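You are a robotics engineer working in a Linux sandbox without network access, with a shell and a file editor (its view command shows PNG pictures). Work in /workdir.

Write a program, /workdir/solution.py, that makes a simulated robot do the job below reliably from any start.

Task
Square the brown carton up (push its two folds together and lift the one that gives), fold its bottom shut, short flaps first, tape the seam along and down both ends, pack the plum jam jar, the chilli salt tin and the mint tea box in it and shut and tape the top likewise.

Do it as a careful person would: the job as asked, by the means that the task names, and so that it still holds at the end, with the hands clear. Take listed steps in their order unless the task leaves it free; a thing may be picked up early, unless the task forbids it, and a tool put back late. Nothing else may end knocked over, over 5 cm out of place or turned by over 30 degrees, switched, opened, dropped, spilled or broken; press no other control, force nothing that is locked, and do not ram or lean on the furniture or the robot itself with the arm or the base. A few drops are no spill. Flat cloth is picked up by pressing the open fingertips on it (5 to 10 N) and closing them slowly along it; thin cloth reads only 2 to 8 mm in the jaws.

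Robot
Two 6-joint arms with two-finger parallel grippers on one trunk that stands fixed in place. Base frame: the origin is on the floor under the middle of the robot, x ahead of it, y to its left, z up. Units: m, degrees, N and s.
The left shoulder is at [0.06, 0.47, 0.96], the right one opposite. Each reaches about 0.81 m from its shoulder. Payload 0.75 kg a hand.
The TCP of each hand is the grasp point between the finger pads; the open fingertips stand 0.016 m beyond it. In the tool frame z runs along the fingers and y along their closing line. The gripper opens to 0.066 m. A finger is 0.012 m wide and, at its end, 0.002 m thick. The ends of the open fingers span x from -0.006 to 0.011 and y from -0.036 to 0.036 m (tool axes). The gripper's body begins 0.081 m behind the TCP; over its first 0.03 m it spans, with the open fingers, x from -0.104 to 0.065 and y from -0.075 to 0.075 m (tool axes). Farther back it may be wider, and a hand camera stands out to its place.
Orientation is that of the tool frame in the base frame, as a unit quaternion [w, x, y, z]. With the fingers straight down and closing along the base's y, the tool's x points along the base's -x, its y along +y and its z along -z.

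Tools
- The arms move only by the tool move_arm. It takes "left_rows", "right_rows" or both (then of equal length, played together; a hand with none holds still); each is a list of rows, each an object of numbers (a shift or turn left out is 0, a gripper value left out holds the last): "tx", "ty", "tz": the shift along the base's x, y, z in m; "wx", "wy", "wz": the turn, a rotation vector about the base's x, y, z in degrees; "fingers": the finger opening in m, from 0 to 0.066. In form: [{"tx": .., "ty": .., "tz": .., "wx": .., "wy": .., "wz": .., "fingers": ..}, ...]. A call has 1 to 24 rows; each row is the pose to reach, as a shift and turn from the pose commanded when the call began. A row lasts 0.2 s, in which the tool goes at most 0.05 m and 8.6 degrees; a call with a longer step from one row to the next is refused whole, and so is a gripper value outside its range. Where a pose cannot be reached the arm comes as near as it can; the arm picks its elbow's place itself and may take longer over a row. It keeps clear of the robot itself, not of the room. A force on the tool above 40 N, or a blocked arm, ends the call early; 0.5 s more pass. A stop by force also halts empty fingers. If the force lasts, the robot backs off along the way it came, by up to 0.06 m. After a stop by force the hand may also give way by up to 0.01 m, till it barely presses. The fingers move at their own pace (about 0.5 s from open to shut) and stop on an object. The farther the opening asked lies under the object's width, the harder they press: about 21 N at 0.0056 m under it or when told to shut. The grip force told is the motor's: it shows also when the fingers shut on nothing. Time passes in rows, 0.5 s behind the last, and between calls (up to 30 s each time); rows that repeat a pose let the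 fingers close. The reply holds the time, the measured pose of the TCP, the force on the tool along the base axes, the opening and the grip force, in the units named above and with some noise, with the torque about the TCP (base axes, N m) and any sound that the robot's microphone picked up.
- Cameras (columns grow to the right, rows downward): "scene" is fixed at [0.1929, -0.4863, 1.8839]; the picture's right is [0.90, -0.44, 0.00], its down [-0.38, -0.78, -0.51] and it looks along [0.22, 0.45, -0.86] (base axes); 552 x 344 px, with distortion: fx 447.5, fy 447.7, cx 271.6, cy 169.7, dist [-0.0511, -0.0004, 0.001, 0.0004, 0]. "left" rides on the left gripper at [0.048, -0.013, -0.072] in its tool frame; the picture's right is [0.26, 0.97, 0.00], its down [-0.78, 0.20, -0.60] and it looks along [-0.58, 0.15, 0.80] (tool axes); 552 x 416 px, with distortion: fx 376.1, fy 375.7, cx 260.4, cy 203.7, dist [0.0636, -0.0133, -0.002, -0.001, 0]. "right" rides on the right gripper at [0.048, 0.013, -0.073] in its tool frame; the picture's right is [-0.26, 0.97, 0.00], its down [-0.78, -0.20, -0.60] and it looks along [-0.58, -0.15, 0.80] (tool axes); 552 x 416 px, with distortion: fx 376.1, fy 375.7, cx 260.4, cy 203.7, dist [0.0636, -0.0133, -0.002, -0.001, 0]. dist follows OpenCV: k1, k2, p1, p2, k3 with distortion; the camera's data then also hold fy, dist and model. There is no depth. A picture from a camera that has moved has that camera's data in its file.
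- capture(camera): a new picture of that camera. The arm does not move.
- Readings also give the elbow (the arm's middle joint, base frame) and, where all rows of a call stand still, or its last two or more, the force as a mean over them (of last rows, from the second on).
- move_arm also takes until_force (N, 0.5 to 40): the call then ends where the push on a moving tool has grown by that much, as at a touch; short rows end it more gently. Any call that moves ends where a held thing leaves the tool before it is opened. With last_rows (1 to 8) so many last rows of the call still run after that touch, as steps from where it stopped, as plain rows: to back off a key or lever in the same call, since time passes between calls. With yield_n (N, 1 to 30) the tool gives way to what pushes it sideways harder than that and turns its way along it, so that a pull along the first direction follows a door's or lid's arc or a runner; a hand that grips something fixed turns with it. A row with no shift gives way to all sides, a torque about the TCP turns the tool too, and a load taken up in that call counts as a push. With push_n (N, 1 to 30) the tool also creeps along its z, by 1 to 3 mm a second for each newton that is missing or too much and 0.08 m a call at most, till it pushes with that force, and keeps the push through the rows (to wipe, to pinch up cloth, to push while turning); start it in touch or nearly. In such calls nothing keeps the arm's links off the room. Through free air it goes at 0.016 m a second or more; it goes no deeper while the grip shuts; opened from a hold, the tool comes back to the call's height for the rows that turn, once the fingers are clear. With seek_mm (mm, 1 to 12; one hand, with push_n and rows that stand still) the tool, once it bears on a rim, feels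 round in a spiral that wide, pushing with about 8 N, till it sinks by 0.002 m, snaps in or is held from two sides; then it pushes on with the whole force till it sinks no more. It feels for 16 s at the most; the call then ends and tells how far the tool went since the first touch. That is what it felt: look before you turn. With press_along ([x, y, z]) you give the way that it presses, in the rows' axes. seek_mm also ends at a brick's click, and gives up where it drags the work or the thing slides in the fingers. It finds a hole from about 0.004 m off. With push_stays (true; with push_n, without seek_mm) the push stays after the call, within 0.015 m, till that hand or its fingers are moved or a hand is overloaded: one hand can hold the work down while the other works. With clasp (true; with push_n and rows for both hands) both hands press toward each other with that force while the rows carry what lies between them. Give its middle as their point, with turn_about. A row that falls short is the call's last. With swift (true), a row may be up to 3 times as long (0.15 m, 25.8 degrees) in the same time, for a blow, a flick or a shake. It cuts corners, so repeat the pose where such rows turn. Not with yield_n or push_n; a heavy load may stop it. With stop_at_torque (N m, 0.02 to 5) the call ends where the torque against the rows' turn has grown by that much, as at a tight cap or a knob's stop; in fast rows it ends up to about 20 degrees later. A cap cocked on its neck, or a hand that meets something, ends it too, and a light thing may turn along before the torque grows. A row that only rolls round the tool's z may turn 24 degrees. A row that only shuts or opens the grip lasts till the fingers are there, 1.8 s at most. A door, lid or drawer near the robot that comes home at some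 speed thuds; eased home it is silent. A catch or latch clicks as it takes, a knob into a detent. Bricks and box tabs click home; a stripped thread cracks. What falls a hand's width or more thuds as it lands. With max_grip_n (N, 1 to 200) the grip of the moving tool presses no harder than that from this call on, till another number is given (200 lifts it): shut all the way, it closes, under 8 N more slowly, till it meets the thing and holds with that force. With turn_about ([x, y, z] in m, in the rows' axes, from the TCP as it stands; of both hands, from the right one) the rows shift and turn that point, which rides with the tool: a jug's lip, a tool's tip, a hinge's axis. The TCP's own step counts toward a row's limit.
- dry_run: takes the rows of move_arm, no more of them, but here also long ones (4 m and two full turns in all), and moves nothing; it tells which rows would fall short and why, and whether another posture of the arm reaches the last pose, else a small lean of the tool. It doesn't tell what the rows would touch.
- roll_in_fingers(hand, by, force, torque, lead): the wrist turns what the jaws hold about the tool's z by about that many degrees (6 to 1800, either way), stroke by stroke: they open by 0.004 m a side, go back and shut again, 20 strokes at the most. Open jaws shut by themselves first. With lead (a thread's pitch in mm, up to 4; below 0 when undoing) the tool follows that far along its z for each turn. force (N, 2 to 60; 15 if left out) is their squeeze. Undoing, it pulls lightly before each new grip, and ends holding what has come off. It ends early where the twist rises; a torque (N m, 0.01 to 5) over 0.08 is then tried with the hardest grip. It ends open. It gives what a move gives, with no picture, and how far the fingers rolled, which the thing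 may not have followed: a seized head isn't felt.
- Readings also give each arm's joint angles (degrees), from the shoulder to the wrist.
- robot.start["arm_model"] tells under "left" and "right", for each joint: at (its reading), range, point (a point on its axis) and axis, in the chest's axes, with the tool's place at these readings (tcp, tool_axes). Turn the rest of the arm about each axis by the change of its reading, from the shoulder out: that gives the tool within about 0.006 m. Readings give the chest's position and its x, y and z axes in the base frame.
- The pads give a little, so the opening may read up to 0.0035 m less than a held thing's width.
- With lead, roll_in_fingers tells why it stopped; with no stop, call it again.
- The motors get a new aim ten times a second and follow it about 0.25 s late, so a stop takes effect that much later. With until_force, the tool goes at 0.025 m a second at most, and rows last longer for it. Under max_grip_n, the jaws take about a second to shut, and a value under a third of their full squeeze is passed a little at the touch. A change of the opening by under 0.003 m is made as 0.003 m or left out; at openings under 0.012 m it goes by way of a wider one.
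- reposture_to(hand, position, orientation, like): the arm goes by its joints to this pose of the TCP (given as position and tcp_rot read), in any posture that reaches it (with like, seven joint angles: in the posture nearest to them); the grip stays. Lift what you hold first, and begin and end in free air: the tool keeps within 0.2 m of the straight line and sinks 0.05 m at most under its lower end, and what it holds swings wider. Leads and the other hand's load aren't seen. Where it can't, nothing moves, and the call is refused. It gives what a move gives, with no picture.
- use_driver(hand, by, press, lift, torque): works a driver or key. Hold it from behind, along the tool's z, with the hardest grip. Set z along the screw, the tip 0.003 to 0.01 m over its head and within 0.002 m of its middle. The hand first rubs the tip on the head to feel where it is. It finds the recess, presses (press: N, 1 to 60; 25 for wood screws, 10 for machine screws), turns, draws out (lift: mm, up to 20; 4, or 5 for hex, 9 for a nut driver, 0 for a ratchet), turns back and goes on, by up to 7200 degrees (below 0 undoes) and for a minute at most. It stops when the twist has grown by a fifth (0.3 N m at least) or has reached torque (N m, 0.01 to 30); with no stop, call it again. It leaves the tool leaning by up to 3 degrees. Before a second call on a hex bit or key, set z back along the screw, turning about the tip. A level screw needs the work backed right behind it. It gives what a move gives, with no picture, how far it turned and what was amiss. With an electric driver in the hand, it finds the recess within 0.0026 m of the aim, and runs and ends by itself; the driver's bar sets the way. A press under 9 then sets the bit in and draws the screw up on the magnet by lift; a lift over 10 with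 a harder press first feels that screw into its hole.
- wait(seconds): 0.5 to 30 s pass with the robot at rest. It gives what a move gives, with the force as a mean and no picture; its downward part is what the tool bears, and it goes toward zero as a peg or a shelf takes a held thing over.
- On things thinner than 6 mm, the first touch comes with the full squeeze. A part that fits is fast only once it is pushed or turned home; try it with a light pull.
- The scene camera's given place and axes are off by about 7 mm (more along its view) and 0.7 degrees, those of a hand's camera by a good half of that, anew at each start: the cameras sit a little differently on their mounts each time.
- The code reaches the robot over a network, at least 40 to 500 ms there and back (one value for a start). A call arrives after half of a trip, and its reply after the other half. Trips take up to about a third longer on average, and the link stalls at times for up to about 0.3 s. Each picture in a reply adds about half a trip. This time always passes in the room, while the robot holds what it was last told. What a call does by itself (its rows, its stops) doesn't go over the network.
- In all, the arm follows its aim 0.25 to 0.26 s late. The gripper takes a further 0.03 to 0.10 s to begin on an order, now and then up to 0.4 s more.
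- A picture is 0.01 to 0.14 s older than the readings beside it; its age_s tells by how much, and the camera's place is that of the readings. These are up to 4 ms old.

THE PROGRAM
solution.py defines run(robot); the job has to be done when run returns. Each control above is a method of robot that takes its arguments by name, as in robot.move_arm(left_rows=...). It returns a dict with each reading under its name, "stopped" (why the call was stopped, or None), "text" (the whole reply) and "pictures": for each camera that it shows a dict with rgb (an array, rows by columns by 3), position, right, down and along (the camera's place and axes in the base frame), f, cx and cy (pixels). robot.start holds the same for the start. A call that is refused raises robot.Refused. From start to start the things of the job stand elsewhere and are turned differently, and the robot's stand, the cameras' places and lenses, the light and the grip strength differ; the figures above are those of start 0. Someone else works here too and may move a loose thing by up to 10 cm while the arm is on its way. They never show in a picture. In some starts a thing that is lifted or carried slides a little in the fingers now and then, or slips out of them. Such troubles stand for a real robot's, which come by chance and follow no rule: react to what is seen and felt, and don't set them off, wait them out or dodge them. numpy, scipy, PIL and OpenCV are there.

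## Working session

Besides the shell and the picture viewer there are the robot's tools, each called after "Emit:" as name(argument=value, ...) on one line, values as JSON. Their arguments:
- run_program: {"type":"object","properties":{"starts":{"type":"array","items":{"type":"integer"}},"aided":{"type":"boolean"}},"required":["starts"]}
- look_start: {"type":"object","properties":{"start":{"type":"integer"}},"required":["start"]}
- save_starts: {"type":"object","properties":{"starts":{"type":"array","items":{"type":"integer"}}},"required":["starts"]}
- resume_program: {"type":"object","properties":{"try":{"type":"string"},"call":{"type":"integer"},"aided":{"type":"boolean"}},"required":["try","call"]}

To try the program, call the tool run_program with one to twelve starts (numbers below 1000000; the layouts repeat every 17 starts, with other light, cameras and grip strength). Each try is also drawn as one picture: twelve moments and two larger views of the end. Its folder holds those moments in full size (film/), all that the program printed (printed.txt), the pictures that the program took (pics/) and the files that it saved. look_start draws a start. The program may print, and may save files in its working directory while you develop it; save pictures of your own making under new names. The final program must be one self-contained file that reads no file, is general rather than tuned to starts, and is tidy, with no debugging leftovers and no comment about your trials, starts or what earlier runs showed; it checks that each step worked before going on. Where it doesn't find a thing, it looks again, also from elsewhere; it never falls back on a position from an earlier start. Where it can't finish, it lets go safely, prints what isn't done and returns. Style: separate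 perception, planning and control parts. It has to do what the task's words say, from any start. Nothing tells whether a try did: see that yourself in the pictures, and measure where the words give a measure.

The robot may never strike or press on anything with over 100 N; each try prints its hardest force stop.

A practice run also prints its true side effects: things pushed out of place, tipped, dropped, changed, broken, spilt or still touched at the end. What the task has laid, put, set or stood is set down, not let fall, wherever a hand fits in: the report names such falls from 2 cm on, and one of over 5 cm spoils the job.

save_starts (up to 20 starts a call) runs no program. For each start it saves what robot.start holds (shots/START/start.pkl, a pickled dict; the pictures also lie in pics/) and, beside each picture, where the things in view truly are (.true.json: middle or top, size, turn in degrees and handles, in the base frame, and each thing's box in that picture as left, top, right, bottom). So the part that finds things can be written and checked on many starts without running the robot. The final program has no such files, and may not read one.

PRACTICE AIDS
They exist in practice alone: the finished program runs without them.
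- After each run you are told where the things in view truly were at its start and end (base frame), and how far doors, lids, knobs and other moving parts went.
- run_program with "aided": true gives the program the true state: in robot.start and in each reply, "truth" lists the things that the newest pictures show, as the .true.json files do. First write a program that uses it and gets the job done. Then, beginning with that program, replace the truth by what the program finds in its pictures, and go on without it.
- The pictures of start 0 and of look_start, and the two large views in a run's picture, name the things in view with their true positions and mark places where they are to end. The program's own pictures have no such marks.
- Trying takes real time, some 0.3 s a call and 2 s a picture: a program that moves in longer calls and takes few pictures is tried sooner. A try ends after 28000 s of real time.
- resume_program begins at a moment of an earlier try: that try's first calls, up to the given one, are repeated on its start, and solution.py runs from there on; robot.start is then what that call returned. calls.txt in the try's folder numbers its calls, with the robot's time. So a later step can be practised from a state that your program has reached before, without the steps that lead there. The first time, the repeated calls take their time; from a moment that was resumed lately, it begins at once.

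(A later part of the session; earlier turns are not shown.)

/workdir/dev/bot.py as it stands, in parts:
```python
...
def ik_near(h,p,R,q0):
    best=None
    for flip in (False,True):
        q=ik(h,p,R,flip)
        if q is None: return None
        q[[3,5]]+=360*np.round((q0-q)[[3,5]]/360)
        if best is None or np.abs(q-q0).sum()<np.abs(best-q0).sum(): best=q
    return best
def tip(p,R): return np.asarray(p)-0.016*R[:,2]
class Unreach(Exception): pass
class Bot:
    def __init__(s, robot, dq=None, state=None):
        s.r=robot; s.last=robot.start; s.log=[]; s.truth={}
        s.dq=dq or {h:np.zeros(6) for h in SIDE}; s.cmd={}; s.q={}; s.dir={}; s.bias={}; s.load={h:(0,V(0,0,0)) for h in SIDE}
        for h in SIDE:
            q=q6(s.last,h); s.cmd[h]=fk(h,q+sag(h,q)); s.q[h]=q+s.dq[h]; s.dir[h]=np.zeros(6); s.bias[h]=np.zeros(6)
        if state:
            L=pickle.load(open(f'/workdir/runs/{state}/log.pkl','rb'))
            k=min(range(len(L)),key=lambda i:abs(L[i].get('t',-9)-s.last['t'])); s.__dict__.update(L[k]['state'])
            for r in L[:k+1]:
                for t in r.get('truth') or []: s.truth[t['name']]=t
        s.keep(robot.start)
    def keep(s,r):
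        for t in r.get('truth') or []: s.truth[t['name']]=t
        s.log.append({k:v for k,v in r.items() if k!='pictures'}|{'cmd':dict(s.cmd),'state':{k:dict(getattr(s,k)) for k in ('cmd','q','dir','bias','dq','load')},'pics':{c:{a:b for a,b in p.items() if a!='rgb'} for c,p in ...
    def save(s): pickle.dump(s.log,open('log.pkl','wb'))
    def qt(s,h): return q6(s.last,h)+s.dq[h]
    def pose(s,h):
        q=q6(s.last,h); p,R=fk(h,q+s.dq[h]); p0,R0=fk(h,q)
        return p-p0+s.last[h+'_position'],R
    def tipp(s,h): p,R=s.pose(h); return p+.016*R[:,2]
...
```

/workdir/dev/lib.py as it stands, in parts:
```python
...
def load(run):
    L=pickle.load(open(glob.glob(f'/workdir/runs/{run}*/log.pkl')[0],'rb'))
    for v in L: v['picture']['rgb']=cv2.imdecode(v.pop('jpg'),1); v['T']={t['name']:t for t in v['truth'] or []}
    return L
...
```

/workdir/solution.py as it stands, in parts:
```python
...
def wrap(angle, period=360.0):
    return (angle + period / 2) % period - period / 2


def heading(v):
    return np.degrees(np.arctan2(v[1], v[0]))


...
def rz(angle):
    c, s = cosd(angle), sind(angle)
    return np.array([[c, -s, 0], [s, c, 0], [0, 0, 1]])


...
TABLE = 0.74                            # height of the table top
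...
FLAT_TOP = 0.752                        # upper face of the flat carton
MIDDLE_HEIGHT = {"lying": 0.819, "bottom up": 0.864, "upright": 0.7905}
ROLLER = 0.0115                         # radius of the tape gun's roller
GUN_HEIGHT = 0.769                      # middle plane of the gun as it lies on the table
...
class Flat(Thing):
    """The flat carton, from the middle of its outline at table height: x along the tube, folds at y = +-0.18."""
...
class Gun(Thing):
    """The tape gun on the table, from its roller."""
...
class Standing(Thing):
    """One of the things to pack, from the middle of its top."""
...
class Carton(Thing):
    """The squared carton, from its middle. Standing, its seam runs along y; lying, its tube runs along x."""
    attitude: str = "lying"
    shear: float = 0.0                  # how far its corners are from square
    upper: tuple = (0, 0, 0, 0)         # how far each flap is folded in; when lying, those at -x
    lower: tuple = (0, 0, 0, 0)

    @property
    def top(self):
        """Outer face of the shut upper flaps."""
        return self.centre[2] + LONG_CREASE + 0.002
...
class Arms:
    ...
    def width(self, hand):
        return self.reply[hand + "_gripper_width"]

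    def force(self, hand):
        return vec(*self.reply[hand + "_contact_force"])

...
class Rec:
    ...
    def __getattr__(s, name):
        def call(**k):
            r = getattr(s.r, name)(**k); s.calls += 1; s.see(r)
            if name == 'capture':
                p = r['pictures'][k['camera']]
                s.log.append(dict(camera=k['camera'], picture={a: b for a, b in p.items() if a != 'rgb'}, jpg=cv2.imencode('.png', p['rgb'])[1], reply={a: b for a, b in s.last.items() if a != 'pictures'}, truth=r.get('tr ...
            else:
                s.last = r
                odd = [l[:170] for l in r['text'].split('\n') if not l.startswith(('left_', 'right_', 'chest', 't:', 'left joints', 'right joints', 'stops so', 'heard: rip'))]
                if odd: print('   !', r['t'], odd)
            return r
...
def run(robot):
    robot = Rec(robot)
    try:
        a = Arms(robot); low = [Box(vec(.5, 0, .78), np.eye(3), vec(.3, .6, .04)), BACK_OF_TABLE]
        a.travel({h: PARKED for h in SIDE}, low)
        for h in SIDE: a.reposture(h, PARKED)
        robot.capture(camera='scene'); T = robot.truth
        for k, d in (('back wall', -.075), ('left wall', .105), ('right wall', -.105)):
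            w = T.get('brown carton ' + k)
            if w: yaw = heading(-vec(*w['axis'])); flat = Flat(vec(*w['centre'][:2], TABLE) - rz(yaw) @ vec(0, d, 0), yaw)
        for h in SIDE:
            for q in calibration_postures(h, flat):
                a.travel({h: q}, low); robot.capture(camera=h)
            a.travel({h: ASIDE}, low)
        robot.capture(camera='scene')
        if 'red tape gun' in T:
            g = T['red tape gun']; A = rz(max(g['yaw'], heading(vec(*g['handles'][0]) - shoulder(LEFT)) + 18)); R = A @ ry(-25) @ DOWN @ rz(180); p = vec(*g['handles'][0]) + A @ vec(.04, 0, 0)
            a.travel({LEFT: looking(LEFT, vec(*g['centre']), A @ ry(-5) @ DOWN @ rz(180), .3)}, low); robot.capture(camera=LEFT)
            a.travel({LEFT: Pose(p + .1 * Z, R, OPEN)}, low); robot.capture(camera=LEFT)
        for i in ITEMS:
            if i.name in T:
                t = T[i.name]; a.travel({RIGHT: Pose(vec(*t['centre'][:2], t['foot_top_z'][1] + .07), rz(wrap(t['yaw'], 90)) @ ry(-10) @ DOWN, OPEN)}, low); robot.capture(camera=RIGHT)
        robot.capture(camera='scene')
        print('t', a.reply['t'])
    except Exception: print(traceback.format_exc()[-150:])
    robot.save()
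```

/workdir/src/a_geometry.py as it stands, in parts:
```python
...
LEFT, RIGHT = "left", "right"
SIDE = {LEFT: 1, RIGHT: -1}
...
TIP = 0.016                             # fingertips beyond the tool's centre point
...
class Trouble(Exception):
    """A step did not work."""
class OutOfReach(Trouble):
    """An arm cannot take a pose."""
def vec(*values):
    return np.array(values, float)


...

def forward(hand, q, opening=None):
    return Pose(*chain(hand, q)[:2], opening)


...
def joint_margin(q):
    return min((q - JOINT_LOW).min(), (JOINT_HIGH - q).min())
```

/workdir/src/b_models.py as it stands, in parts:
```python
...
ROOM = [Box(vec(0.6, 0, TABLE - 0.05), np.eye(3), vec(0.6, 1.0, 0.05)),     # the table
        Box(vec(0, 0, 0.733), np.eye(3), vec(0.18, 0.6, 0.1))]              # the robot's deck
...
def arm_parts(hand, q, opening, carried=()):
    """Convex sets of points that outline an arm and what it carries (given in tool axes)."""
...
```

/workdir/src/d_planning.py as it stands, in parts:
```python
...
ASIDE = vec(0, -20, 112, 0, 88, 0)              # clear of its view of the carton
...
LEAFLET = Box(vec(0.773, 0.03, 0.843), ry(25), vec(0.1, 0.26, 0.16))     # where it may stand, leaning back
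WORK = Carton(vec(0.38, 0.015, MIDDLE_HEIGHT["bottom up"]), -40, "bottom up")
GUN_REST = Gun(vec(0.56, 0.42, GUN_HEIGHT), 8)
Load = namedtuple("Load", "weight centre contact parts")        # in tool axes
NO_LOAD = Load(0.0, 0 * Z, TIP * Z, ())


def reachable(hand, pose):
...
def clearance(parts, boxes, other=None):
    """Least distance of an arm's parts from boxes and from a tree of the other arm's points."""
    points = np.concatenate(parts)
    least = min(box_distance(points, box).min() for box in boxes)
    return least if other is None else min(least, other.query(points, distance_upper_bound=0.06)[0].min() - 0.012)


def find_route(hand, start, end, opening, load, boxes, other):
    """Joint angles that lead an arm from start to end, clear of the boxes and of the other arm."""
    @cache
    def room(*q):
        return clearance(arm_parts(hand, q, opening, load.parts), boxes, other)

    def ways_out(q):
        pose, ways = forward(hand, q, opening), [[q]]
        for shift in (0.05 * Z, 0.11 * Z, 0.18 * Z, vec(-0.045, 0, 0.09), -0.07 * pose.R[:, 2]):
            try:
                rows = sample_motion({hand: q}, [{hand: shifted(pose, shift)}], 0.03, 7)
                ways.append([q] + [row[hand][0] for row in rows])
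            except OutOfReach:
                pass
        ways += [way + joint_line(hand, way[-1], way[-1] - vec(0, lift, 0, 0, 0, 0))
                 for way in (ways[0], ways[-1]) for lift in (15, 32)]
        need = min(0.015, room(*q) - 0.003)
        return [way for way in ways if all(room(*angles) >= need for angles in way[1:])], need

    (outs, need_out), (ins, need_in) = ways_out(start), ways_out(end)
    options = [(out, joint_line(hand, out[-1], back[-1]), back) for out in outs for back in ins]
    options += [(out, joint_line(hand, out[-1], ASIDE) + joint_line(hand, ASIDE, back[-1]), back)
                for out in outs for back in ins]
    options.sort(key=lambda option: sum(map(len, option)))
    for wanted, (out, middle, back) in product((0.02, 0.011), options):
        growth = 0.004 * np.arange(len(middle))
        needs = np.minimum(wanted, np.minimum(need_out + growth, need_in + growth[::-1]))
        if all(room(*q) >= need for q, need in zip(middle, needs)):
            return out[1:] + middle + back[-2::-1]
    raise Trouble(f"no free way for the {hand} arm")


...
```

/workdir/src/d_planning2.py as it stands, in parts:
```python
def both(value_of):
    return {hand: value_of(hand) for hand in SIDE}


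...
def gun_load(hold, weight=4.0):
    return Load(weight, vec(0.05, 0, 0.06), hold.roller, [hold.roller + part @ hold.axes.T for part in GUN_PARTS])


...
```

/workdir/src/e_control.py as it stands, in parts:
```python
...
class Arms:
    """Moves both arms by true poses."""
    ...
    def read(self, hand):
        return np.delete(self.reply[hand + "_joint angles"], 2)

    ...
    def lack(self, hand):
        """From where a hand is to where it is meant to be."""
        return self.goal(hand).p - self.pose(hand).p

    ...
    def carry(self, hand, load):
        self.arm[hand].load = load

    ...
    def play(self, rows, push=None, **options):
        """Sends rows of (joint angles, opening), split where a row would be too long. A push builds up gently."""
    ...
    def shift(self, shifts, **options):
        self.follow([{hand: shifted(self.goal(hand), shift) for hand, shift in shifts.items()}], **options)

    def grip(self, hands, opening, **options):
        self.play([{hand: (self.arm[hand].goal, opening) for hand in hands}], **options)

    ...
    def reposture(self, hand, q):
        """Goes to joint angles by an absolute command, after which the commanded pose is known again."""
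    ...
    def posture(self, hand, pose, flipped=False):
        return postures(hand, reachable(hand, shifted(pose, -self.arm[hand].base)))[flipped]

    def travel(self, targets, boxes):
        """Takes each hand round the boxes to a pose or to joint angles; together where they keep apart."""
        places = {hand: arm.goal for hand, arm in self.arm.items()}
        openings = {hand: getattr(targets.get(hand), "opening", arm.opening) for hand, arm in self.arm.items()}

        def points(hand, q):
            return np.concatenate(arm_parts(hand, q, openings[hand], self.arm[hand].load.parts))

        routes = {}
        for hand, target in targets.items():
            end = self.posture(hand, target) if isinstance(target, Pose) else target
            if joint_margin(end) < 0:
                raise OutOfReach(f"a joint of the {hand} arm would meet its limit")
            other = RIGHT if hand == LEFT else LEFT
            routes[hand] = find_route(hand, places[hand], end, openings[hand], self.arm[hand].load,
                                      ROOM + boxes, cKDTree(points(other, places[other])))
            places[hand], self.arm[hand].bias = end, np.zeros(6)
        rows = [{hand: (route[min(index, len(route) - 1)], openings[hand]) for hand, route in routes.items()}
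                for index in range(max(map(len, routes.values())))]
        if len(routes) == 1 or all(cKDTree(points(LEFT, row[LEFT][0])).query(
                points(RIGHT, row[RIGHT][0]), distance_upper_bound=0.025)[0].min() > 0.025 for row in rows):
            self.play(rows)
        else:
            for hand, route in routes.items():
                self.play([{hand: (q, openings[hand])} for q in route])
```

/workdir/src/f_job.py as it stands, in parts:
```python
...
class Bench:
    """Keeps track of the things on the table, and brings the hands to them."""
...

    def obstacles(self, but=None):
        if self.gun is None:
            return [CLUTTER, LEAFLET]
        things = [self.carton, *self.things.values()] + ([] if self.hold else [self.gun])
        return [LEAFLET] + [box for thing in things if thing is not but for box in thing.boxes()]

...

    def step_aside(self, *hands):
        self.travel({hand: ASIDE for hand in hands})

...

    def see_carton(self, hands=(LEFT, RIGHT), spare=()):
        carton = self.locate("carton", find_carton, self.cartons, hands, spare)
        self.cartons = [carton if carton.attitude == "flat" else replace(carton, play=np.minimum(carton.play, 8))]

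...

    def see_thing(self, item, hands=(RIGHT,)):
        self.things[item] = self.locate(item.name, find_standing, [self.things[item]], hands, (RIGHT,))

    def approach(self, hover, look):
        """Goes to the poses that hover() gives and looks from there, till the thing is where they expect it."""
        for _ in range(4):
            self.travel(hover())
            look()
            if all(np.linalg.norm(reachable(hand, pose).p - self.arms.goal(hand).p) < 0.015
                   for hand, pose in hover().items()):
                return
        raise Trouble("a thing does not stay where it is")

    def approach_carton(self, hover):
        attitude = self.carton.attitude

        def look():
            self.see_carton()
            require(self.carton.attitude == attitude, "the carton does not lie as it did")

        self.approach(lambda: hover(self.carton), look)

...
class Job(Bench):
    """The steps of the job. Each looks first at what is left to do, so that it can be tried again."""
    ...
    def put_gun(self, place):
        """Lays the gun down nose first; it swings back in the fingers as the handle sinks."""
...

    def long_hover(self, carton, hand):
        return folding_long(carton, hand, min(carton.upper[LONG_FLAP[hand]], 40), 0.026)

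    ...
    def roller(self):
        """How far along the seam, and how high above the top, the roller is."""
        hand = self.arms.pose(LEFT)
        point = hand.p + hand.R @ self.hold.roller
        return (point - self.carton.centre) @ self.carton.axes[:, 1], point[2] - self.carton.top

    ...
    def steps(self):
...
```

```bash
cd /workdir; python - <<'EOF'
p='src/e_control.py'; s=open(p).read()
a=s.index('    def travel(')
s=s[:a]+'''    def travel(self, targets, boxes):
        """Takes each hand round the boxes to a pose or to joint angles."""
        ends = {hand: self.posture(hand, end) if isinstance(end, Pose) else end for hand, end in targets.items()}
        bodies = {hand: Body(arm.goal, getattr(targets.get(hand), "opening", arm.opening), arm.load)
                  for hand, arm in self.arm.items()}
        for rows in plan_travel(bodies, ends, ROOM + boxes):
            for hand in rows[0]:
                self.arm[hand].bias = np.zeros(6)
            self.play(rows)
'''
open(p,'w').write(s)
p='src/d_planning.py'; s=open(p).read()
s=s.replace('''NO_LOAD = Load(0.0, 0 * Z, TIP * Z, ())
''','''NO_LOAD = Load(0.0, 0 * Z, TIP * Z, ())
Body = namedtuple("Body", "q opening load")
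''')
s=s.replace('''def find_route(hand, start, end, opening, load, boxes, other):
    """Joint angles that lead an arm from start to end, clear of the boxes and of the other arm."""
    @cache
    def room(*q):
        return clearance(arm_parts(hand, q, opening, load.parts), boxes, other)

    def ways_out(q):
        pose, ways = forward(hand, q, opening), [[q]]
''','''def body_points(hand, body):
    return np.concatenate(arm_parts(hand, body.q, body.opening, body.load.parts))


def find_route(hand, body, end, boxes, other):
    """Joint angles that lead an arm to an end, clear of the boxes and of the other arm; None if there are none."""
    @cache
    def room(*q):
        return clearance([body_points(hand, body._replace(q=q))], boxes, other)

    def ways_out(q):
        pose, ways = forward(hand, q), [[q]]
''')
s=s.replace('''    (outs, need_out), (ins, need_in) = ways_out(start), ways_out(end)
''','''    if joint_margin(end) < 0 or room(*end) < -0.006:
        return None
    (outs, need_out), (ins, need_in) = ways_out(body.q), ways_out(end)
''')
s=s.replace('''    raise Trouble(f"no free way for the {hand} arm")
''','''    return None


def plan_travel(bodies, ends, boxes):
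    """Lists of rows that take the arms to their ends: together where they keep apart, else one after the other."""
    def apart(row):
        left, right = (body_points(hand, bodies[hand]._replace(q=row[hand][0])) for hand in SIDE)
        return cKDTree(left).query(right, distance_upper_bound=0.025)[0].min() > 0.025

    for order in permutations(ends):
        now, routes = dict(bodies), {}
        for hand in order:
            other = RIGHT if hand == LEFT else LEFT
            route = find_route(hand, now[hand], ends[hand], boxes, cKDTree(body_points(other, now[other])))
            if route is None:
                break
            routes[hand] = [(q, now[hand].opening) for q in route]
            now[hand] = now[hand]._replace(q=ends[hand])
        else:
            rows = [{hand: route[min(index, len(route) - 1)] for hand, route in routes.items()}
                    for index in range(max(map(len, routes.values())))]
            if len(routes) == 1 or all(map(apart, rows)):
                return [rows]
            return [[{hand: row} for row in route] for hand, route in routes.items()]
    raise OutOfReach(f"no free way for the {' and the '.join(ends)} arm")
''')
s=s.replace("vec(0.38, 0.015, MIDDLE","vec(0.385, 0.018, MIDDLE")
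open(p,'w').write(s)
EOF
cat > dev/m1_extra.py <<'EOF'
_read=Arms.read
Arms.read=lambda s,h: s.arm[h].goal-s.arm[h].offsets if hasattr(s,'arm') else _read(s,h)
_fr=find_route
def find_route(hand,body,end,boxes,other):
    r=_fr(hand,body,end,boxes,other)
    if r is None:
        for nm,q in(('start',body.q),('end',end)):
            P=[body_points(hand,body._replace(q=q))]
            print('   ',hand,nm,q.round(),forward(hand,q).p,'other',round(other.query(P[0])[0].min()*1000),[(i,round(clearance(P,[b])*1000)) for i,b in enumerate(boxes) if clearance(P,[b])<.025])
    return r
if os.environ.get('W'):
    w=eval(os.environ['W']); WORK=replace(WORK,centre=vec(w[0],w[1],WORK.centre[2]),yaw=w[2])
EOF
python dev/m1.py 9 0 7
```

```text
9 FAIL finding the things TypeError("unsupported operand type(s) for *: 'int' and 'NoneType'") ['survey:40', 'travel:41', 'travel:179', 'plan_travel:112', 'find_route:5', 'find_route:89', 'ways_out:78', 'sample_motion:41', 'reachable:25', 'at_tip:98']
9 t [] calls 0 cpu 0 {}
0 FAIL finding the things TypeError("unsupported operand type(s) for *: 'int' and 'NoneType'") ['survey:40', 'travel:41', 'travel:179', 'plan_travel:112', 'find_route:5', 'find_route:89', 'ways_out:78', 'sample_motion:41', 'reachable:25', 'at_tip:98']
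0 t [] calls 0 cpu 0 {}
7 FAIL finding the things TypeError("unsupported operand type(s) for *: 'int' and 'NoneType'") ['survey:40', 'travel:41', 'travel:179', 'plan_travel:112', 'find_route:5', 'find_route:89', 'ways_out:78', 'sample_motion:41', 'reachable:25', 'at_tip:98']
7 t [] calls 0 cpu 0 {}
```

```bash
cd /workdir; sed -i 's/def forward(hand, q, opening=None):/def forward(hand, q, opening=0.0):/' src/a_geometry.py; python dev/m1.py 9 0 & python dev/m1.py 7 15; wait
```

```text
    left start [44. 31. 64. -1. 75.  4.] [0.449 0.099 0.966] other 50 []
    left end [56. 17. 87.  0. 58. 15.] [0.342 0.056 0.969] other 4 []
9 t [4, 62, 89, 206, 244, 277, 297, 318, 339, 471, 476] calls 228 cpu 18 {'feel_table:deckl': 5, 'square_up:deckl': 6, 'take_gun/t:cartonr': -2, 'take_gun:cartonr': -2, 'take_gun:backl': 10, 'tape_near_end:hands': 2, 'tape_seam:hands': 5, 'turn_over:jointl': 7, 'turn_over:deckr': 5, 'pack:cartonr': -2, 'put_gun:backl': 10}
    left start [44. 31. 64. -1. 75.  4.] [0.449 0.099 0.966] other 50 []
    left end [56. 17. 87.  0. 58. 15.] [0.342 0.056 0.969] other 4 []
0 t [5, 64, 90, 208, 247, 279, 298, 317, 339, 473, 477] calls 229 cpu 18 {'feel_table:deckl': 6, 'feel_table:thingsr': 12, 'pin:thingsr': 12, 'square_up:deckl': 6, 'take_gun/t:cartonr': -2, 'take_gun:cartonr': -2, 'tape_near_end:hands': 2, 'tape_seam:hands': 5, 'turn_over:jointl': 7, 'turn_over:deckr': 5, 'pack:cartonr': -2, 'pack:backr': -5, 'pack:jointr': 10, 'pack/t:backr': -2}
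    left start [44. 31. 64. -1. 75.  4.] [0.449 0.099 0.966] other 50 []
    left end [56. 17. 87.  0. 58. 15.] [0.342 0.056 0.969] other 4 []
7 t [5, 76, 103, 219, 257, 289, 310, 334, 359, 492, 496] calls 238 cpu 19 {'feel_table:deckl': 6, 'square_up:deckl': 6, 'take_gun/t:cartonr': -2, 'take_gun:cartonr': -2, 'tape_near_end:hands': 2, 'tape_seam:hands': 5, 'turn_over:jointl': 7, 'turn_over:deckr': 5, 'pack:cartonr': -1}
    left start [44. 31. 64. -1. 75.  4.] [0.449 0.099 0.966] other 50 []
    left end [56. 17. 87.  0. 58. 15.] [0.342 0.056 0.969] other 4 []
15 t [5, 106, 132, 250, 289, 321, 342, 362, 381, 514, 518] calls 250 cpu 19 {'take_gun:cartonl': -5, 'feel_table:deckl': 6, 'square_up:deckl': 6, 'take_gun/t:cartonr': -2, 'take_gun:cartonr': -2, 'tape_near_end:hands': 2, 'tape_seam:hands': 5, 'turn_over:jointl': 7, 'turn_over:deckr': 5, 'pack:cartonr': -2}
```

```bash
cd /workdir; cat > dev/harness.py <<'EOF'


# ---- development harness ----
import pickle, traceback, glob, os, time, sys, functools
np.set_printoptions(precision=4, suppress=True, linewidth=250)
DEV = open('dev.txt', 'w', buffering=1)
def log(*a): print(*a, file=DEV)
def mm(v): return '[' + ' '.join('%.0f' % (1000 * x) for x in v) + ']'
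def ints(v): return '[' + ' '.join('?' if x is None else '%.0f' % x for x in v) + ']'
def true_carton(T, like):
    g = lambda n: T.get('brown carton ' + n)
    l, r, f = g('left wall'), g('right wall'), T.get('brown carton')
    if not (l and r): return None
    a, b = vec(*l['centre']), vec(*r['centre']); c = (a + b) / 2; yaw = wrap(heading(a - b) - 90)
    if c[2] < .755:
        yaw = heading(-vec(*l['axis'])); return Flat(vec(*l['centre'][:2], TABLE) - rz(yaw) @ vec(0, .105, 0), yaw)
    att = 'lying' if abs(l['axis'][2]) < .7 else 'upright' if l['axis'][2] * UPSIGN > 0 else 'bottom up'
    names = dict(lying=('bottom', 'top', ('left', 'right', 'front', 'back')), upright=('top', 'bottom', ('left', 'right', 'back', 'front')))
    up, lo, ws = names['upright' if att == 'upright' else 'lying']
    fl = lambda e, d: tuple((g(f'{w} {e} flap') or {}).get('now', x) for w, x in zip(ws, d))
    sh = (90 - l['now']) * (-1 if att == 'upright' else 1)
    return Carton(c, yaw, att, sh, fl(up, getattr(like, 'upper', (0,) * 4)), fl(lo, getattr(like, 'lower', (0,) * 4)), getattr(like, 'play', (0,) * 4))
UPSIGN = -1
def true_gun(T):
    g = T.get('red tape gun')
    if g: return Gun(vec(*g['centre']) + rz(g['yaw']) @ vec(.1415, -.0505, 0), g['yaw'])
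def true_item(T, i):
    if i.name in T: return Standing(vec(*T[i.name]['centre'][:2], T[i.name]['foot_top_z'][1]), wrap(T[i.name]['yaw'], 90), i)
def show(t):
    if t is None: return 'None'
    s = f'{mm(t.centre)} {t.yaw:.1f}'
    return s + (f' {t.attitude} sh {t.shear:.1f} {ints(t.upper)}' if isinstance(t, Carton) else '')
class Rec:
    def __init__(s, robot):
        s.r = robot; s.start = robot.start; s.Refused = robot.Refused; s.log = []; s.truth = {}; s.fresh = {}; s.calls = 0; s.last = robot.start; s.job = None; s.where = []; s.see(robot.start)
    def see(s, r):
        if r.get('truth'): s.fresh.update({t['name']: t for t in r['truth']}); s.truth.update(s.fresh)
    def __getattr__(s, name):
        def call(**k):
            try: r = getattr(s.r, name)(**k)
            except s.Refused as e: log('   REFUSED', name, e); s.calls += 1; raise
            s.calls += 1
            if name == 'capture':
                s.see(r); p = r['pictures'][k['camera']]
                s.log.append(dict(camera=k['camera'], picture={a: b for a, b in p.items() if a != 'rgb'}, jpg=cv2.imencode('.png', p['rgb'])[1], reply={a: b for a, b in s.last.items() if a not in ('pictures', 'truth')}, truth=r.get('truth'), where='/'.join(s.where), state=state(s.job)))
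            else:
                s.last = r; s.fresh = {}; s.see(r)
                odd = [l[:170] for l in r['text'].split('\n') if not l.startswith(('left_', 'right_', 'chest', 't:', 'left joints', 'right joints', 'stops so'))]
                if odd: log('   !', r['t'], odd)
            return r
        return call
    def save(s): pickle.dump(s.log, open('log.pkl', 'wb'))
def state(j):
    with np.printoptions(precision=9, threshold=10 ** 9, linewidth=10 ** 6):
        return repr((dict((k, v) for k, v in vars(j).items() if k not in ('arms', 'eyes', 'robot')), {h: replace(a, load=a.load._replace(parts=())) for h, a in j.arms.arm.items()}, j.eyes.errors))
def restore(j, text, reply):
    d, j.arms.arm, j.eyes.errors = eval(text, dict(globals(), array=np.array)); vars(j).update(d); j.arms.reply = reply
    if j.hold: j.arms.carry(LEFT, gun_load(j.hold))
STATES = []
def traced(name, f):
    @functools.wraps(f)
    def g(s, *a, **k):
        r = s.arms.robot; r.where.append(name)
        STATES.append((r.calls, '/'.join(r.where), state(s), {a: b for a, b in s.arms.reply.items() if a not in ('pictures', 'truth')}))
        log(f'> {r.calls} t={s.arms.reply["t"]:.0f} {"/".join(r.where)} pic {len(r.log)}')
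        try: return f(s, *a, **k)
        except Trouble as e:
            if not hasattr(e, 'told'): e.told = 1; log('TROUBLE', name, e)
            raise
        finally: r.where.pop()
    return g
QUIET = ('steps', 'obstacles', 'expect', 'travel', 'step_aside', 'locate', 'approach', 'approach_carton', 'roll', 'roller', 'at_work', 'long_hover', 'see_carton', 'see_gun', 'see_thing', 'attempt')
for cls in (Bench, Job):
    for n_, f_ in list(vars(cls).items()):
        if callable(f_) and not n_.startswith('_') and n_ not in QUIET: setattr(cls, n_, traced(n_, f_))
_send = Arms.send
def send(s, orders, options):
    try: _send(s, orders, options)
    finally:
        f = sys._getframe(1)
        while f and f.f_code.co_name in ('play', 'follow', 'move', 'shift', 'grip', 'settle', 'travel', 'roll', 'step_aside'): last = f.f_code.co_name; f = f.f_back
        j = s.robot.job; c = true_carton(s.robot.fresh, None)
        log(f'   {s.robot.calls} {f.f_code.co_name}:{f.f_lineno} {last} n{len(orders)}', *[f'{h[0].upper()} lack{mm(s.lack(h))} F{ints(s.force(h))} w{1000 * s.width(h):.0f}' for h in SIDE if h in orders[0]],
            'roller ' + mm(j.roller()) if j.hold and 'tape' in f.f_code.co_name else '', '| ' + show(c) if c else '')
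Arms.send = send
_locate = Bench.locate
def locate(s, name, find, guesses, hands, spare):
    r = s.arms.robot; shares = []; t0 = time.process_time(); n0 = len(r.log)
    def spy(*a):
        out = find(*a); shares.append(round(float(out[1]), 2)); return out
    try: found = _locate(s, name, spy, guesses, hands, spare)
    except Trouble:
        found = None
        if not SUBST: log(f'  = {name} pics {n0}.. shares {shares} NOT FOUND'); raise
    g = guesses[0]; T = r.fresh
    true = true_carton(T, found or g) if name == 'carton' else true_gun(T) if name == 'tape gun' else true_item(T, g.item)
    bad = true is not None and (found is None or type(found) != type(true) or np.linalg.norm((found.centre - true.centre)[:2]) > .012 or getattr(found, 'attitude', 0) != getattr(true, 'attitude', 0)
                                or ((not isinstance(true, Standing) or true.item.square) and abs(wrap(found.yaw - true.yaw, 90 if isinstance(true, Standing) else 360)) > 6)
                                or (isinstance(true, Carton) and np.abs(np.subtract(found.upper, true.upper)).max() > 20))
    log(f'  = {name} pics {n0}.. shares {shares} cpu {time.process_time() - t0:.1f} found {show(found)} true {show(true)}', 'BAD' * bool(bad))
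    if bad and SUBST:
        if isinstance(true, Carton): true = replace(true, centre=vec(*true.centre[:2], (found or g).centre[2] if (found or g).attitude == true.attitude else MIDDLE_HEIGHT[true.attitude]))
        return true
    if found is None: raise Trouble(name + ' not found')
    return found
Bench.locate = locate
_find_hold = find_hold
def find_hold(views, hand, hold):
    out = _find_hold(views, hand, hold); log(f'  = hold {out[0].along:.4f} {out[0].depth:.4f} {out[0].swing:.1f} share {out[1]:.2f}'); return out
SUBST, RESUME, CODE = False, None, None
_run, _init = run, Job.__init__
def init(s, robot): _init(s, robot); robot.job = s
Job.__init__ = init
def run(robot):
    r = Rec(robot)
    try:
        if RESUME:
            j = Job(r) if 'left_joint angles' in r.start else None
            calls, where, text, reply = next(x for x in pickle.load(open(glob.glob(f'/workdir/runs/{RESUME[0]}*/states.pkl')[0], 'rb')) if x[0] == RESUME[1])
            if j is None: r.start = r.last = reply; j = Job(r)
            restore(j, text, reply); r.calls = calls; CODE(j)
        elif CODE: CODE(Job(r))
        else: _run(r)
    except Exception as e:
        log(traceback.format_exc()); print('EXC', '/'.join(f.name for f in traceback.extract_tb(e.__traceback__) if f.name != 'g'), repr(e))
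    r.save(); pickle.dump(STATES, open('states.pkl', 'wb'))
def from_step(j, name):
    names = [n for n, _ in j.steps()]
    for n, step in j.steps()[next(i for i, n in enumerate(names) if name in n):]:
        if not j.attempt(n, step): return
EOF
cat > dev/mk.sh <<'EOF'
#!/bin/bash
# mk.sh final | mk.sh dev [extra python text]
cd /workdir; cat src/[a-f]_*.py > solution.py
if [ "$1" = dev ]; then cat dev/harness.py >> solution.py; echo "$2" >> solution.py; fi
python -c "compile(open('solution.py').read(),'s','exec')"
EOF
chmod +x dev/mk.sh
python - <<'EOF'
import pickle,glob
for r in ('037','054','060'):
    L=pickle.load(open(glob.glob(f'/workdir/runs/{r}*/log.pkl')[0],'rb'))
    for v in (L[0],L[-1]):
        print(r,[(t['name'][13:],t['centre'],t.get('axis'),t.get('now')) for t in v['truth'] if t['name'].endswith(('left wall','right wall'))])
EOF
```

```text
037 [('right wall', [0.47, -0.041, 0.819], [-1.0, 0.04, 0.0], 92.5)]
037 [('right wall', [0.279, -0.045, 0.864], [0.0, 0.0, 1.0], 87.4)]
054 [('left wall', [0.453, 0.113, 0.79], [0.0, 0.0, -1.0], 87.5), ('right wall', [0.308, -0.044, 0.79], [0.0, 0.0, -1.0], 87.5)]
054 [('right wall', [0.299, -0.035, 0.79], [0.0, 0.0, -1.0], 87.5), ('left wall', [0.443, 0.123, 0.79], [0.0, 0.0, -1.0], 87.5)]
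060 [('right wall', [0.308, -0.05, 0.79], [0.0, 0.0, -1.0], 87.5), ('left wall', [0.444, 0.115, 0.79], [0.0, 0.0, -1.0], 87.5)]
060 [('right wall', [0.312, -0.045, 0.79], [0.0, 0.0, -1.0], 87.5), ('left wall', [0.449, 0.119, 0.79], [0.0, 0.0, -1.0], 87.5)]
```

```bash
cd /workdir; python - <<'EOF'
p='dev/harness.py'; s=open(p).read()
s=s.replace('''    if not (l and r): return None
    a, b = vec(*l['centre']), vec(*r['centre']); c = (a + b) / 2; yaw = wrap(heading(a - b) - 90)
    if c[2] < .755:
        yaw = heading(-vec(*l['axis'])); return Flat(vec(*l['centre'][:2], TABLE) - rz(yaw) @ vec(0, .105, 0), yaw)
''','''    if not (l or r): return None
    w, sign = (l, 1) if l else (r, -1)
    if w['centre'][2] < .755:
        yaw = heading(-vec(*w['axis'])); return Flat(vec(*w['centre'][:2], TABLE) - rz(yaw) @ vec(0, .105 * sign, 0), yaw)
    if l and r: a, b = vec(*l['centre']), vec(*r['centre']); c = (a + b) / 2; yaw = wrap(heading(a - b) - 90)
    elif f: yaw = wrap(f['yaw'] + 90); c = vec(*w['centre']) - rz(yaw) @ Y * .107 * sign
    else: return None
    l = w
''')
open(p,'w').write(s)
p='src/f_job.py'; s=open(p).read()
a=s.index('def run(robot)')
s=s[:a].rstrip('\n')+'''

    def let_go(self):
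        """Takes the hands off the carton and clear of it, and lays the gun down."""
        arms = self.arms
        if not self.hold and not self.carried:
            arms.grip(SIDE, 0.04)
        arms.shift(both(lambda hand: 0.01 * Z))
        for hand in SIDE:
            if arms.pose(hand).p[2] < 1.0:
                arms.shift({hand: (1.0 - arms.pose(hand).p[2]) * Z}, speed=0.02)
        for hand in SIDE:
            if not (hand == LEFT and self.hold):
                arms.reposture(hand, ASIDE)
        if self.hold:
            self.put_gun(GUN_REST)

    def attempt(self, name, step):
        for _ in range(3):
            try:
                step()
                return True
            except (Trouble, self.arms.robot.Refused) as trouble:
                print(f"Trouble in {name}: {trouble}.")
            try:
                self.let_go()
            except (Trouble, self.arms.robot.Refused) as trouble:
                print(f"Trouble in letting go: {trouble}.")
        return False


def run(robot):
    job = Job(robot)
    steps = job.steps()
    while steps and job.attempt(*steps[0]):
        steps.pop(0)
    print("Not done: " + "; ".join(name for name, _ in steps) + "." if steps else "The job is done.")
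'''
open(p,'w').write(s)
EOF
dev/mk.sh dev 'SUBST=True
def CODE(j):
    for n, step in j.steps()[:4]: step()'
```

```text
(no output)
```

Emit:
run_program(starts=[9,0,7,4], aided=true)

```text
start 9: the program ran to its end; ended at 392 s after 192 calls; force stops 0; side effects: carton front bottom is still touched; tape gun is still touched; picture: runs/063_start9/film.png
truly, at the start (base frame, m): brown carton middle [0.415, 0.07, 0.742], turned -90.0 degrees; plum jam jar middle [0.583, -0.303, 0.775], turned 97.0 degrees; brown carton inside top [0.372, 0.07, 0.818], turned -90.0 degrees; chilli salt tin middle [0.494, -0.313, 0.77], turned 97.0 degrees; mint tea box middle [0.404, -0.324, 0.777], turned 97.0 degrees; brown carton left bottom flap middle [0.332, 0.1, 0.748], turned to 0.0 degrees (shut 90.0, open 0.0); brown carton front bottom flap middle [0.328, 0.07, 0.742], turned to 0.0 degrees (shut 90.0, open 0.0); brown carton left wall middle [0.415, 0.1, 0.748], turned to 2.0 degrees (shut 90.0, open 0.0); pantry tray middle [0.494, -0.313, 0.746], turned 97.0 degrees; brown carton right wall middle [0.414, -0.11, 0.744], turned to 2.0 degrees (shut 90.0, open 0.0); brown carton left top flap middle [0.497, 0.1, 0.748], turned to 0.0 degrees (shut 90.0, open 0.0); brown carton front top flap middle [0.501, 0.07, 0.742], turned to 0.0 degrees (shut 90.0, open 0.0); brown carton back wall middle [0.414, -0.08, 0.751], turned to 178.0 degrees (shut 90.0, open 0.0); brown carton back bottom flap middle [0.328, -0.08, 0.751], turned to 0.0 degrees (shut 90.0, open 0.0); brown carton back top flap middle [0.501, -0.08, 0.751], turned to 0.0 degrees (shut 90.0, open 0.0); red tape gun middle [0.456, 0.35, 0.769], turned 0.0 degrees
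truly, at the end (base frame, m): brown carton middle [0.334, 0.078, 0.864], turned -138.0 degrees; plum jam jar middle [0.583, -0.303, 0.775], turned 97.0 degrees; brown carton inside top [0.386, 0.022, 0.906], turned -138.0 degrees; chilli salt tin middle [0.494, -0.313, 0.77], turned 97.0 degrees; mint tea box middle [0.404, -0.324, 0.777], turned 97.0 degrees; brown carton right bottom flap middle [0.334, -0.028, 0.906], turned to 93.1 degrees (shut 90.0, open 0.0); brown carton front bottom flap middle [0.36, 0.05, 0.912], turned to 90.5 degrees (shut 90.0, open 0.0); brown carton right wall middle [0.305, -0.053, 0.864], turned to 87.4 degrees (shut 90.0, open 0.0); brown carton back bottom flap middle [0.407, -0.011, 0.912], turned to 89.4 degrees (shut 90.0, open 0.0); red tape gun middle [0.517, 0.158, 1.101], turned -135.0 degrees; brown carton left bottom flap middle [0.433, 0.067, 0.904], turned to 95.6 degrees (shut 90.0, open 0.0); brown carton right top flap middle [0.305, -0.053, 0.781], turned to -0.0 degrees (shut 90.0, open 0.0); brown carton left top flap middle [0.463, 0.091, 0.781], turned to 0.0 degrees (shut 90.0, open 0.0); pantry tray middle [0.494, -0.313, 0.746], turned 97.0 degrees; leaflet middle [0.805, 0.05, 0.873], turned -90.0 degrees
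truly, parts that move: brown carton left bottom flap turns from 90 (shut) to 0 (open) degrees: 0 at the start, -0.4 to 154.4 on the way, 95.6 at the end; brown carton front bottom flap turns from 90 (shut) to 0 (open) degrees: 0 at the start, 0 to 90.5 on the way, 90.5 at the end; brown carton left wall turns from 90 (shut) to 0 (open) degrees: 2 at the start, 2 to 135 on the way, 87.4 at the end; brown carton right wall turns from 90 (shut) to 0 (open) degrees: 2 at the start, 2 to 92.4 on the way, 87.4 at the end; brown carton left top flap turns from 90 (shut) to 0 (open) degrees: 0 at the start, 0 to 0 on the way, 0 at the end; brown carton front top flap turns from 90 (shut) to 0 (open) degrees: 0 at the start, 0 to 11.4 on the way, 4 at the end; brown carton back wall turns from 90 (shut) to 0 (open) degrees: 178 at the start, 45 to 178 on the way, 92.6 at the end; brown carton back bottom flap turns from 90 (shut) to 0 (open) degrees: 0 at the start, 0 to 89.5 on the way, 89.4 at the end
EXC run/CODE/close_bottom/tape/tape_far_end/require Trouble('the tape is not cut')

start 0: the program ran to its end; ended at 354 s after 204 calls; force stops 0; side effects: none; picture: runs/063_start0/film.png
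truly, at the start (base frame, m): brown carton middle [0.465, 0.12, 0.742], turned -90.0 degrees; plum jam jar middle [0.482, -0.24, 0.775], turned -94.0 degrees; brown carton inside top [0.422, 0.12, 0.818], turned -90.0 degrees; chilli salt tin middle [0.572, -0.246, 0.77], turned -94.0 degrees; mint tea box middle [0.662, -0.252, 0.777], turned -94.0 degrees; brown carton left bottom flap middle [0.382, 0.15, 0.748], turned to 0.0 degrees (shut 90.0, open 0.0); brown carton front bottom flap middle [0.378, 0.12, 0.742], turned to 0.0 degrees (shut 90.0, open 0.0); brown carton back bottom flap middle [0.378, -0.03, 0.751], turned to 0.0 degrees (shut 90.0, open 0.0); brown carton left wall middle [0.465, 0.15, 0.748], turned to 2.0 degrees (shut 90.0, open 0.0); brown carton back wall middle [0.464, -0.03, 0.751], turned to 178.0 degrees (shut 90.0, open 0.0); brown carton left top flap middle [0.547, 0.15, 0.748], turned to 0.0 degrees (shut 90.0, open 0.0); brown carton front top flap middle [0.551, 0.12, 0.742], turned to 0.0 degrees (shut 90.0, open 0.0); brown carton back top flap middle [0.551, -0.03, 0.751], turned to 0.0 degrees (shut 90.0, open 0.0); red tape gun middle [0.506, 0.4, 0.769], turned 0.0 degrees; tea towel middle [0.584, -0.501, 0.752], its own corners [[0.441, -0.362, 0.741], [0.46, -0.605, 0.741], [0.712, -0.628, 0.741], [0.709, -0.395, 0.741]], 48% lying open
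truly, at the end (base frame, m): brown carton middle [0.339, 0.083, 0.864], turned -141.0 degrees; plum jam jar middle [0.482, -0.24, 0.775], turned -94.0 degrees; brown carton inside top [0.387, 0.023, 0.906], turned -141.0 degrees; chilli salt tin middle [0.572, -0.246, 0.77], turned -94.0 degrees; mint tea box middle [0.662, -0.252, 0.777], turned -94.0 degrees; brown carton right wall middle [0.301, -0.046, 0.864], turned to 87.5 degrees (shut 90.0, open 0.0); brown carton right bottom flap middle [0.332, -0.024, 0.906], turned to 92.9 degrees (shut 90.0, open 0.0); brown carton left bottom flap middle [0.437, 0.065, 0.904], turned to 96.0 degrees (shut 90.0, open 0.0); brown carton left wall middle [0.468, 0.087, 0.864], turned to 87.5 degrees (shut 90.0, open 0.0); brown carton front bottom flap middle [0.363, 0.053, 0.912], turned to 90.5 degrees (shut 90.0, open 0.0); brown carton back bottom flap middle [0.406, -0.011, 0.912], turned to 90.3 degrees (shut 90.0, open 0.0); brown carton right top flap middle [0.301, -0.046, 0.782], turned to 0.0 degrees (shut 90.0, open 0.0); brown carton left top flap middle [0.468, 0.087, 0.782], turned to 0.4 degrees (shut 90.0, open 0.0); brown carton back wall middle [0.43, -0.041, 0.864], turned to 92.5 degrees (shut 90.0, open 0.0); brown carton front top flap middle [0.34, 0.082, 0.778], turned to 2.0 degrees (shut 90.0, open 0.0); brown carton back top flap middle [0.429, -0.04, 0.778], turned to 2.1 degrees (shut 90.0, open 0.0)
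truly, parts that move: brown carton left bottom flap turns from 90 (shut) to 0 (open) degrees: 0 at the start, -0.2 to 156.4 on the way, 96 at the end; brown carton front bottom flap turns from 90 (shut) to 0 (open) degrees: 0 at the start, 0 to 90.5 on the way, 90.5 at the end; brown carton back bottom flap turns from 90 (shut) to 0 (open) degrees: 0 at the start, 0 to 90.4 on the way, 90.3 at the end; brown carton left wall turns from 90 (shut) to 0 (open) degrees: 2 at the start, 2 to 135 on the way, 87.5 at the end; brown carton back wall turns from 90 (shut) to 0 (open) degrees: 178 at the start, 45 to 178 on the way, 92.5 at the end; brown carton left top flap turns from 90 (shut) to 0 (open) degrees: 0 at the start, 0 to 0.4 on the way, 0.4 at the end; brown carton front top flap turns from 90 (shut) to 0 (open) degrees: 0 at the start, 0 to 10.9 on the way, 2 at the end; brown carton back top flap turns from 90 (shut) to 0 (open) degrees: 0 at the start, -2.8 to 3.1 on the way, 2.1 at the end

start 7: the program ran to its end; ended at 138 s after 74 calls; force stops 0; side effects: none; picture: runs/063_start7/film.png
truly, at the start (base frame, m): plum jam jar middle [0.253, -0.251, 0.775], turned -114.0 degrees; brown carton inside top [0.348, 0.046, 0.818], turned -9.0 degrees; chilli salt tin middle [0.335, -0.288, 0.77], turned -114.0 degrees; mint tea box middle [0.418, -0.324, 0.777], turned -114.0 degrees; brown carton left wall middle [0.325, 0.092, 0.748], turned to 2.0 degrees (shut 90.0, open 0.0); brown carton left top flap middle [0.338, 0.173, 0.748], turned to 0.0 degrees (shut 90.0, open 0.0); brown carton left bottom flap middle [0.312, 0.01, 0.748], turned to 0.0 degrees (shut 90.0, open 0.0); brown carton front top flap middle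 [0.368, 0.172, 0.742], turned to 0.0 degrees (shut 90.0, open 0.0); brown carton front bottom flap middle [0.342, 0.002, 0.742], turned to 0.0 degrees (shut 90.0, open 0.0); brown carton back wall middle [0.503, 0.064, 0.751], turned to 178.0 degrees (shut 90.0, open 0.0); pantry tray middle [0.335, -0.288, 0.746], turned -114.0 degrees; brown carton back top flap middle [0.516, 0.149, 0.751], turned to 0.0 degrees (shut 90.0, open 0.0); brown carton back bottom flap middle [0.49, -0.021, 0.751], turned to 0.0 degrees (shut 90.0, open 0.0); brown carton right bottom flap middle [0.52, -0.022, 0.744], turned to -0.0 degrees (shut 90.0, open 0.0); red tape gun middle [0.331, 0.375, 0.769], turned 23.0 degrees; tea towel middle [0.434, -0.551, 0.752], its own corners [[0.291, -0.412, 0.741], [0.31, -0.655, 0.741], [0.562, -0.678, 0.741], [0.559, -0.445, 0.741]], 48% lying open
truly, at the end (base frame, m): plum jam jar middle [0.253, -0.251, 0.775], turned -114.0 degrees; brown carton inside top [0.328, 0.08, 0.818], turned -44.0 degrees; chilli salt tin middle [0.335, -0.288, 0.77], turned -114.0 degrees; mint tea box middle [0.418, -0.324, 0.777], turned -114.0 degrees; brown carton left wall middle [0.336, 0.131, 0.748], turned to 2.0 degrees (shut 90.0, open 0.0); brown carton back wall middle [0.464, 0.005, 0.751], turned to 178.0 degrees (shut 90.0, open 0.0); brown carton left top flap middle [0.393, 0.19, 0.748], turned to 0.4 degrees (shut 90.0, open 0.0); brown carton back bottom flap middle [0.404, -0.057, 0.751], turned to 0.5 degrees (shut 90.0, open 0.0); brown carton front top flap middle [0.418, 0.171, 0.742], turned to -0.0 degrees (shut 90.0, open 0.0); brown carton left bottom flap middle [0.278, 0.072, 0.748], turned to 0.0 degrees (shut 90.0, open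 0.0); brown carton back top flap middle [0.525, 0.067, 0.751], turned to 0.0 degrees (shut 90.0, open 0.0); brown carton front bottom flap middle [0.297, 0.048, 0.742], turned to 0.0 degrees (shut 90.0, open 0.0); red tape gun middle [0.331, 0.375, 0.769], turned 23.0 degrees; pantry tray middle [0.335, -0.288, 0.746], turned -114.0 degrees; leaflet middle [0.761, 0.019, 0.873], turned -80.0 degrees
truly, parts that move: brown carton left wall turns from 90 (shut) to 0 (open) degrees: 2 at the start, 2 to 2 on the way, 2 at the end; brown carton left top flap turns from 90 (shut) to 0 (open) degrees: 0 at the start, 0 to 0.4 on the way, 0.4 at the end; brown carton left bottom flap turns from 90 (shut) to 0 (open) degrees: 0 at the start, 0 to 0 on the way, 0 at the end; brown carton front top flap turns from 90 (shut) to 0 (open) degrees: 0 at the start, 0 to 0 on the way, -0 at the end; brown carton front bottom flap turns from 90 (shut) to 0 (open) degrees: 0 at the start, 0 to 0 on the way, 0 at the end; brown carton back wall turns from 90 (shut) to 0 (open) degrees: 178 at the start, 178 to 178 on the way, 178 at the end; brown carton back top flap turns from 90 (shut) to 0 (open) degrees: 0 at the start, 0 to 0 on the way, 0 at the end; brown carton back bottom flap turns from 90 (shut) to 0 (open) degrees: 0 at the start, 0 to 0.5 on the way, 0.5 at the end
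EXC run/CODE/square_up/lay_out/approach_carton/approach Trouble('a thing does not stay where it is')

start 4: the program ran to its end; ended at 370 s after 228 calls; force stops 0; side effects: none; picture: runs/063_start4/film.png
truly, at the start (base frame, m): brown carton middle [0.393, 0.054, 0.742], turned -87.0 degrees; plum jam jar middle [0.55, -0.265, 0.775], turned 103.0 degrees; brown carton inside top [0.351, 0.051, 0.818], turned -87.0 degrees; chilli salt tin middle [0.463, -0.285, 0.77], turned 103.0 degrees; mint tea box middle [0.375, -0.305, 0.777], turned 103.0 degrees; pantry tray middle [0.463, -0.285, 0.746], turned 103.0 degrees; brown carton left bottom flap middle [0.309, 0.079, 0.748], turned to 0.0 degrees (shut 90.0, open 0.0); brown carton front bottom flap middle [0.306, 0.049, 0.742], turned to 0.0 degrees (shut 90.0, open 0.0); brown carton left wall middle [0.391, 0.084, 0.748], turned to 2.0 degrees (shut 90.0, open 0.0); tea towel middle [0.534, -0.551, 0.752], its own corners [[0.391, -0.412, 0.741], [0.41, -0.655, 0.741], [0.662, -0.678, 0.741], [0.659, -0.445, 0.741]], 48% lying open; brown carton right wall middle [0.403, -0.126, 0.744], turned to 2.0 degrees (shut 90.0, open 0.0); brown carton back bottom flap middle [0.315, -0.101, 0.751], turned to 0.0 degrees (shut 90.0, open 0.0); brown carton right top flap middle [0.485, -0.121, 0.744], turned to -0.0 degrees (shut 90.0, open 0.0); brown carton left top flap middle [0.473, 0.089, 0.748], turned to 0.0 degrees (shut 90.0, open 0.0); brown carton back wall middle [0.401, -0.096, 0.751], turned to 178.0 degrees (shut 90.0, open 0.0); brown carton front top flap middle [0.479, 0.059, 0.742], turned to 0.0 degrees (shut 90.0, open 0.0)
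truly, at the end (base frame, m): brown carton middle [0.353, 0.069, 0.864], turned -144.0 degrees; plum jam jar middle [0.55, -0.265, 0.775], turned 103.0 degrees; brown carton inside top [0.398, 0.007, 0.906], turned -144.0 degrees; chilli salt tin middle [0.463, -0.285, 0.77], turned 103.0 degrees; mint tea box middle [0.375, -0.305, 0.777], turned 103.0 degrees; brown carton right wall middle [0.309, -0.058, 0.864], turned to 87.4 degrees (shut 90.0, open 0.0); brown carton right bottom flap middle [0.341, -0.036, 0.906], turned to 92.7 degrees (shut 90.0, open 0.0); brown carton left bottom flap middle [0.45, 0.047, 0.905], turned to 94.1 degrees (shut 90.0, open 0.0); brown carton left wall middle [0.482, 0.068, 0.864], turned to 87.4 degrees (shut 90.0, open 0.0); brown carton front bottom flap middle [0.375, 0.038, 0.912], turned to 90.4 degrees (shut 90.0, open 0.0); brown carton back bottom flap middle [0.416, -0.028, 0.912], turned to 89.8 degrees (shut 90.0, open 0.0); brown carton right top flap middle [0.309, -0.057, 0.782], turned to -0.0 degrees (shut 90.0, open 0.0); brown carton left top flap middle [0.482, 0.068, 0.782], turned to 0.0 degrees (shut 90.0, open 0.0); brown carton back wall middle [0.438, -0.059, 0.864], turned to 92.6 degrees (shut 90.0, open 0.0); brown carton front top flap middle [0.354, 0.068, 0.778], turned to 2.1 degrees (shut 90.0, open 0.0); brown carton back top flap middle [0.437, -0.058, 0.778], turned to 1.7 degrees (shut 90.0, open 0.0)
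truly, parts that move: brown carton left bottom flap turns from 90 (shut) to 0 (open) degrees: 0 at the start, -0.5 to 152.8 on the way, 94.1 at the end; brown carton front bottom flap turns from 90 (shut) to 0 (open) degrees: 0 at the start, 0 to 90.4 on the way, 90.4 at the end; brown carton left wall turns from 90 (shut) to 0 (open) degrees: 2 at the start, 2 to 134.6 on the way, 87.4 at the end; brown carton right wall turns from 90 (shut) to 0 (open) degrees: 2 at the start, 2 to 91.8 on the way, 87.4 at the end; brown carton back bottom flap turns from 90 (shut) to 0 (open) degrees: 0 at the start, -0.4 to 89.8 on the way, 89.8 at the end; brown carton right top flap turns from 90 (shut) to 0 (open) degrees: -0 at the start, -0 to -0 on the way, -0 at the end; brown carton left top flap turns from 90 (shut) to 0 (open) degrees: 0 at the start, 0 to 0 on the way, 0 at the end; brown carton back wall turns from 90 (shut) to 0 (open) degrees: 178 at the start, 45.4 to 178 on the way, 92.6 at the end
```

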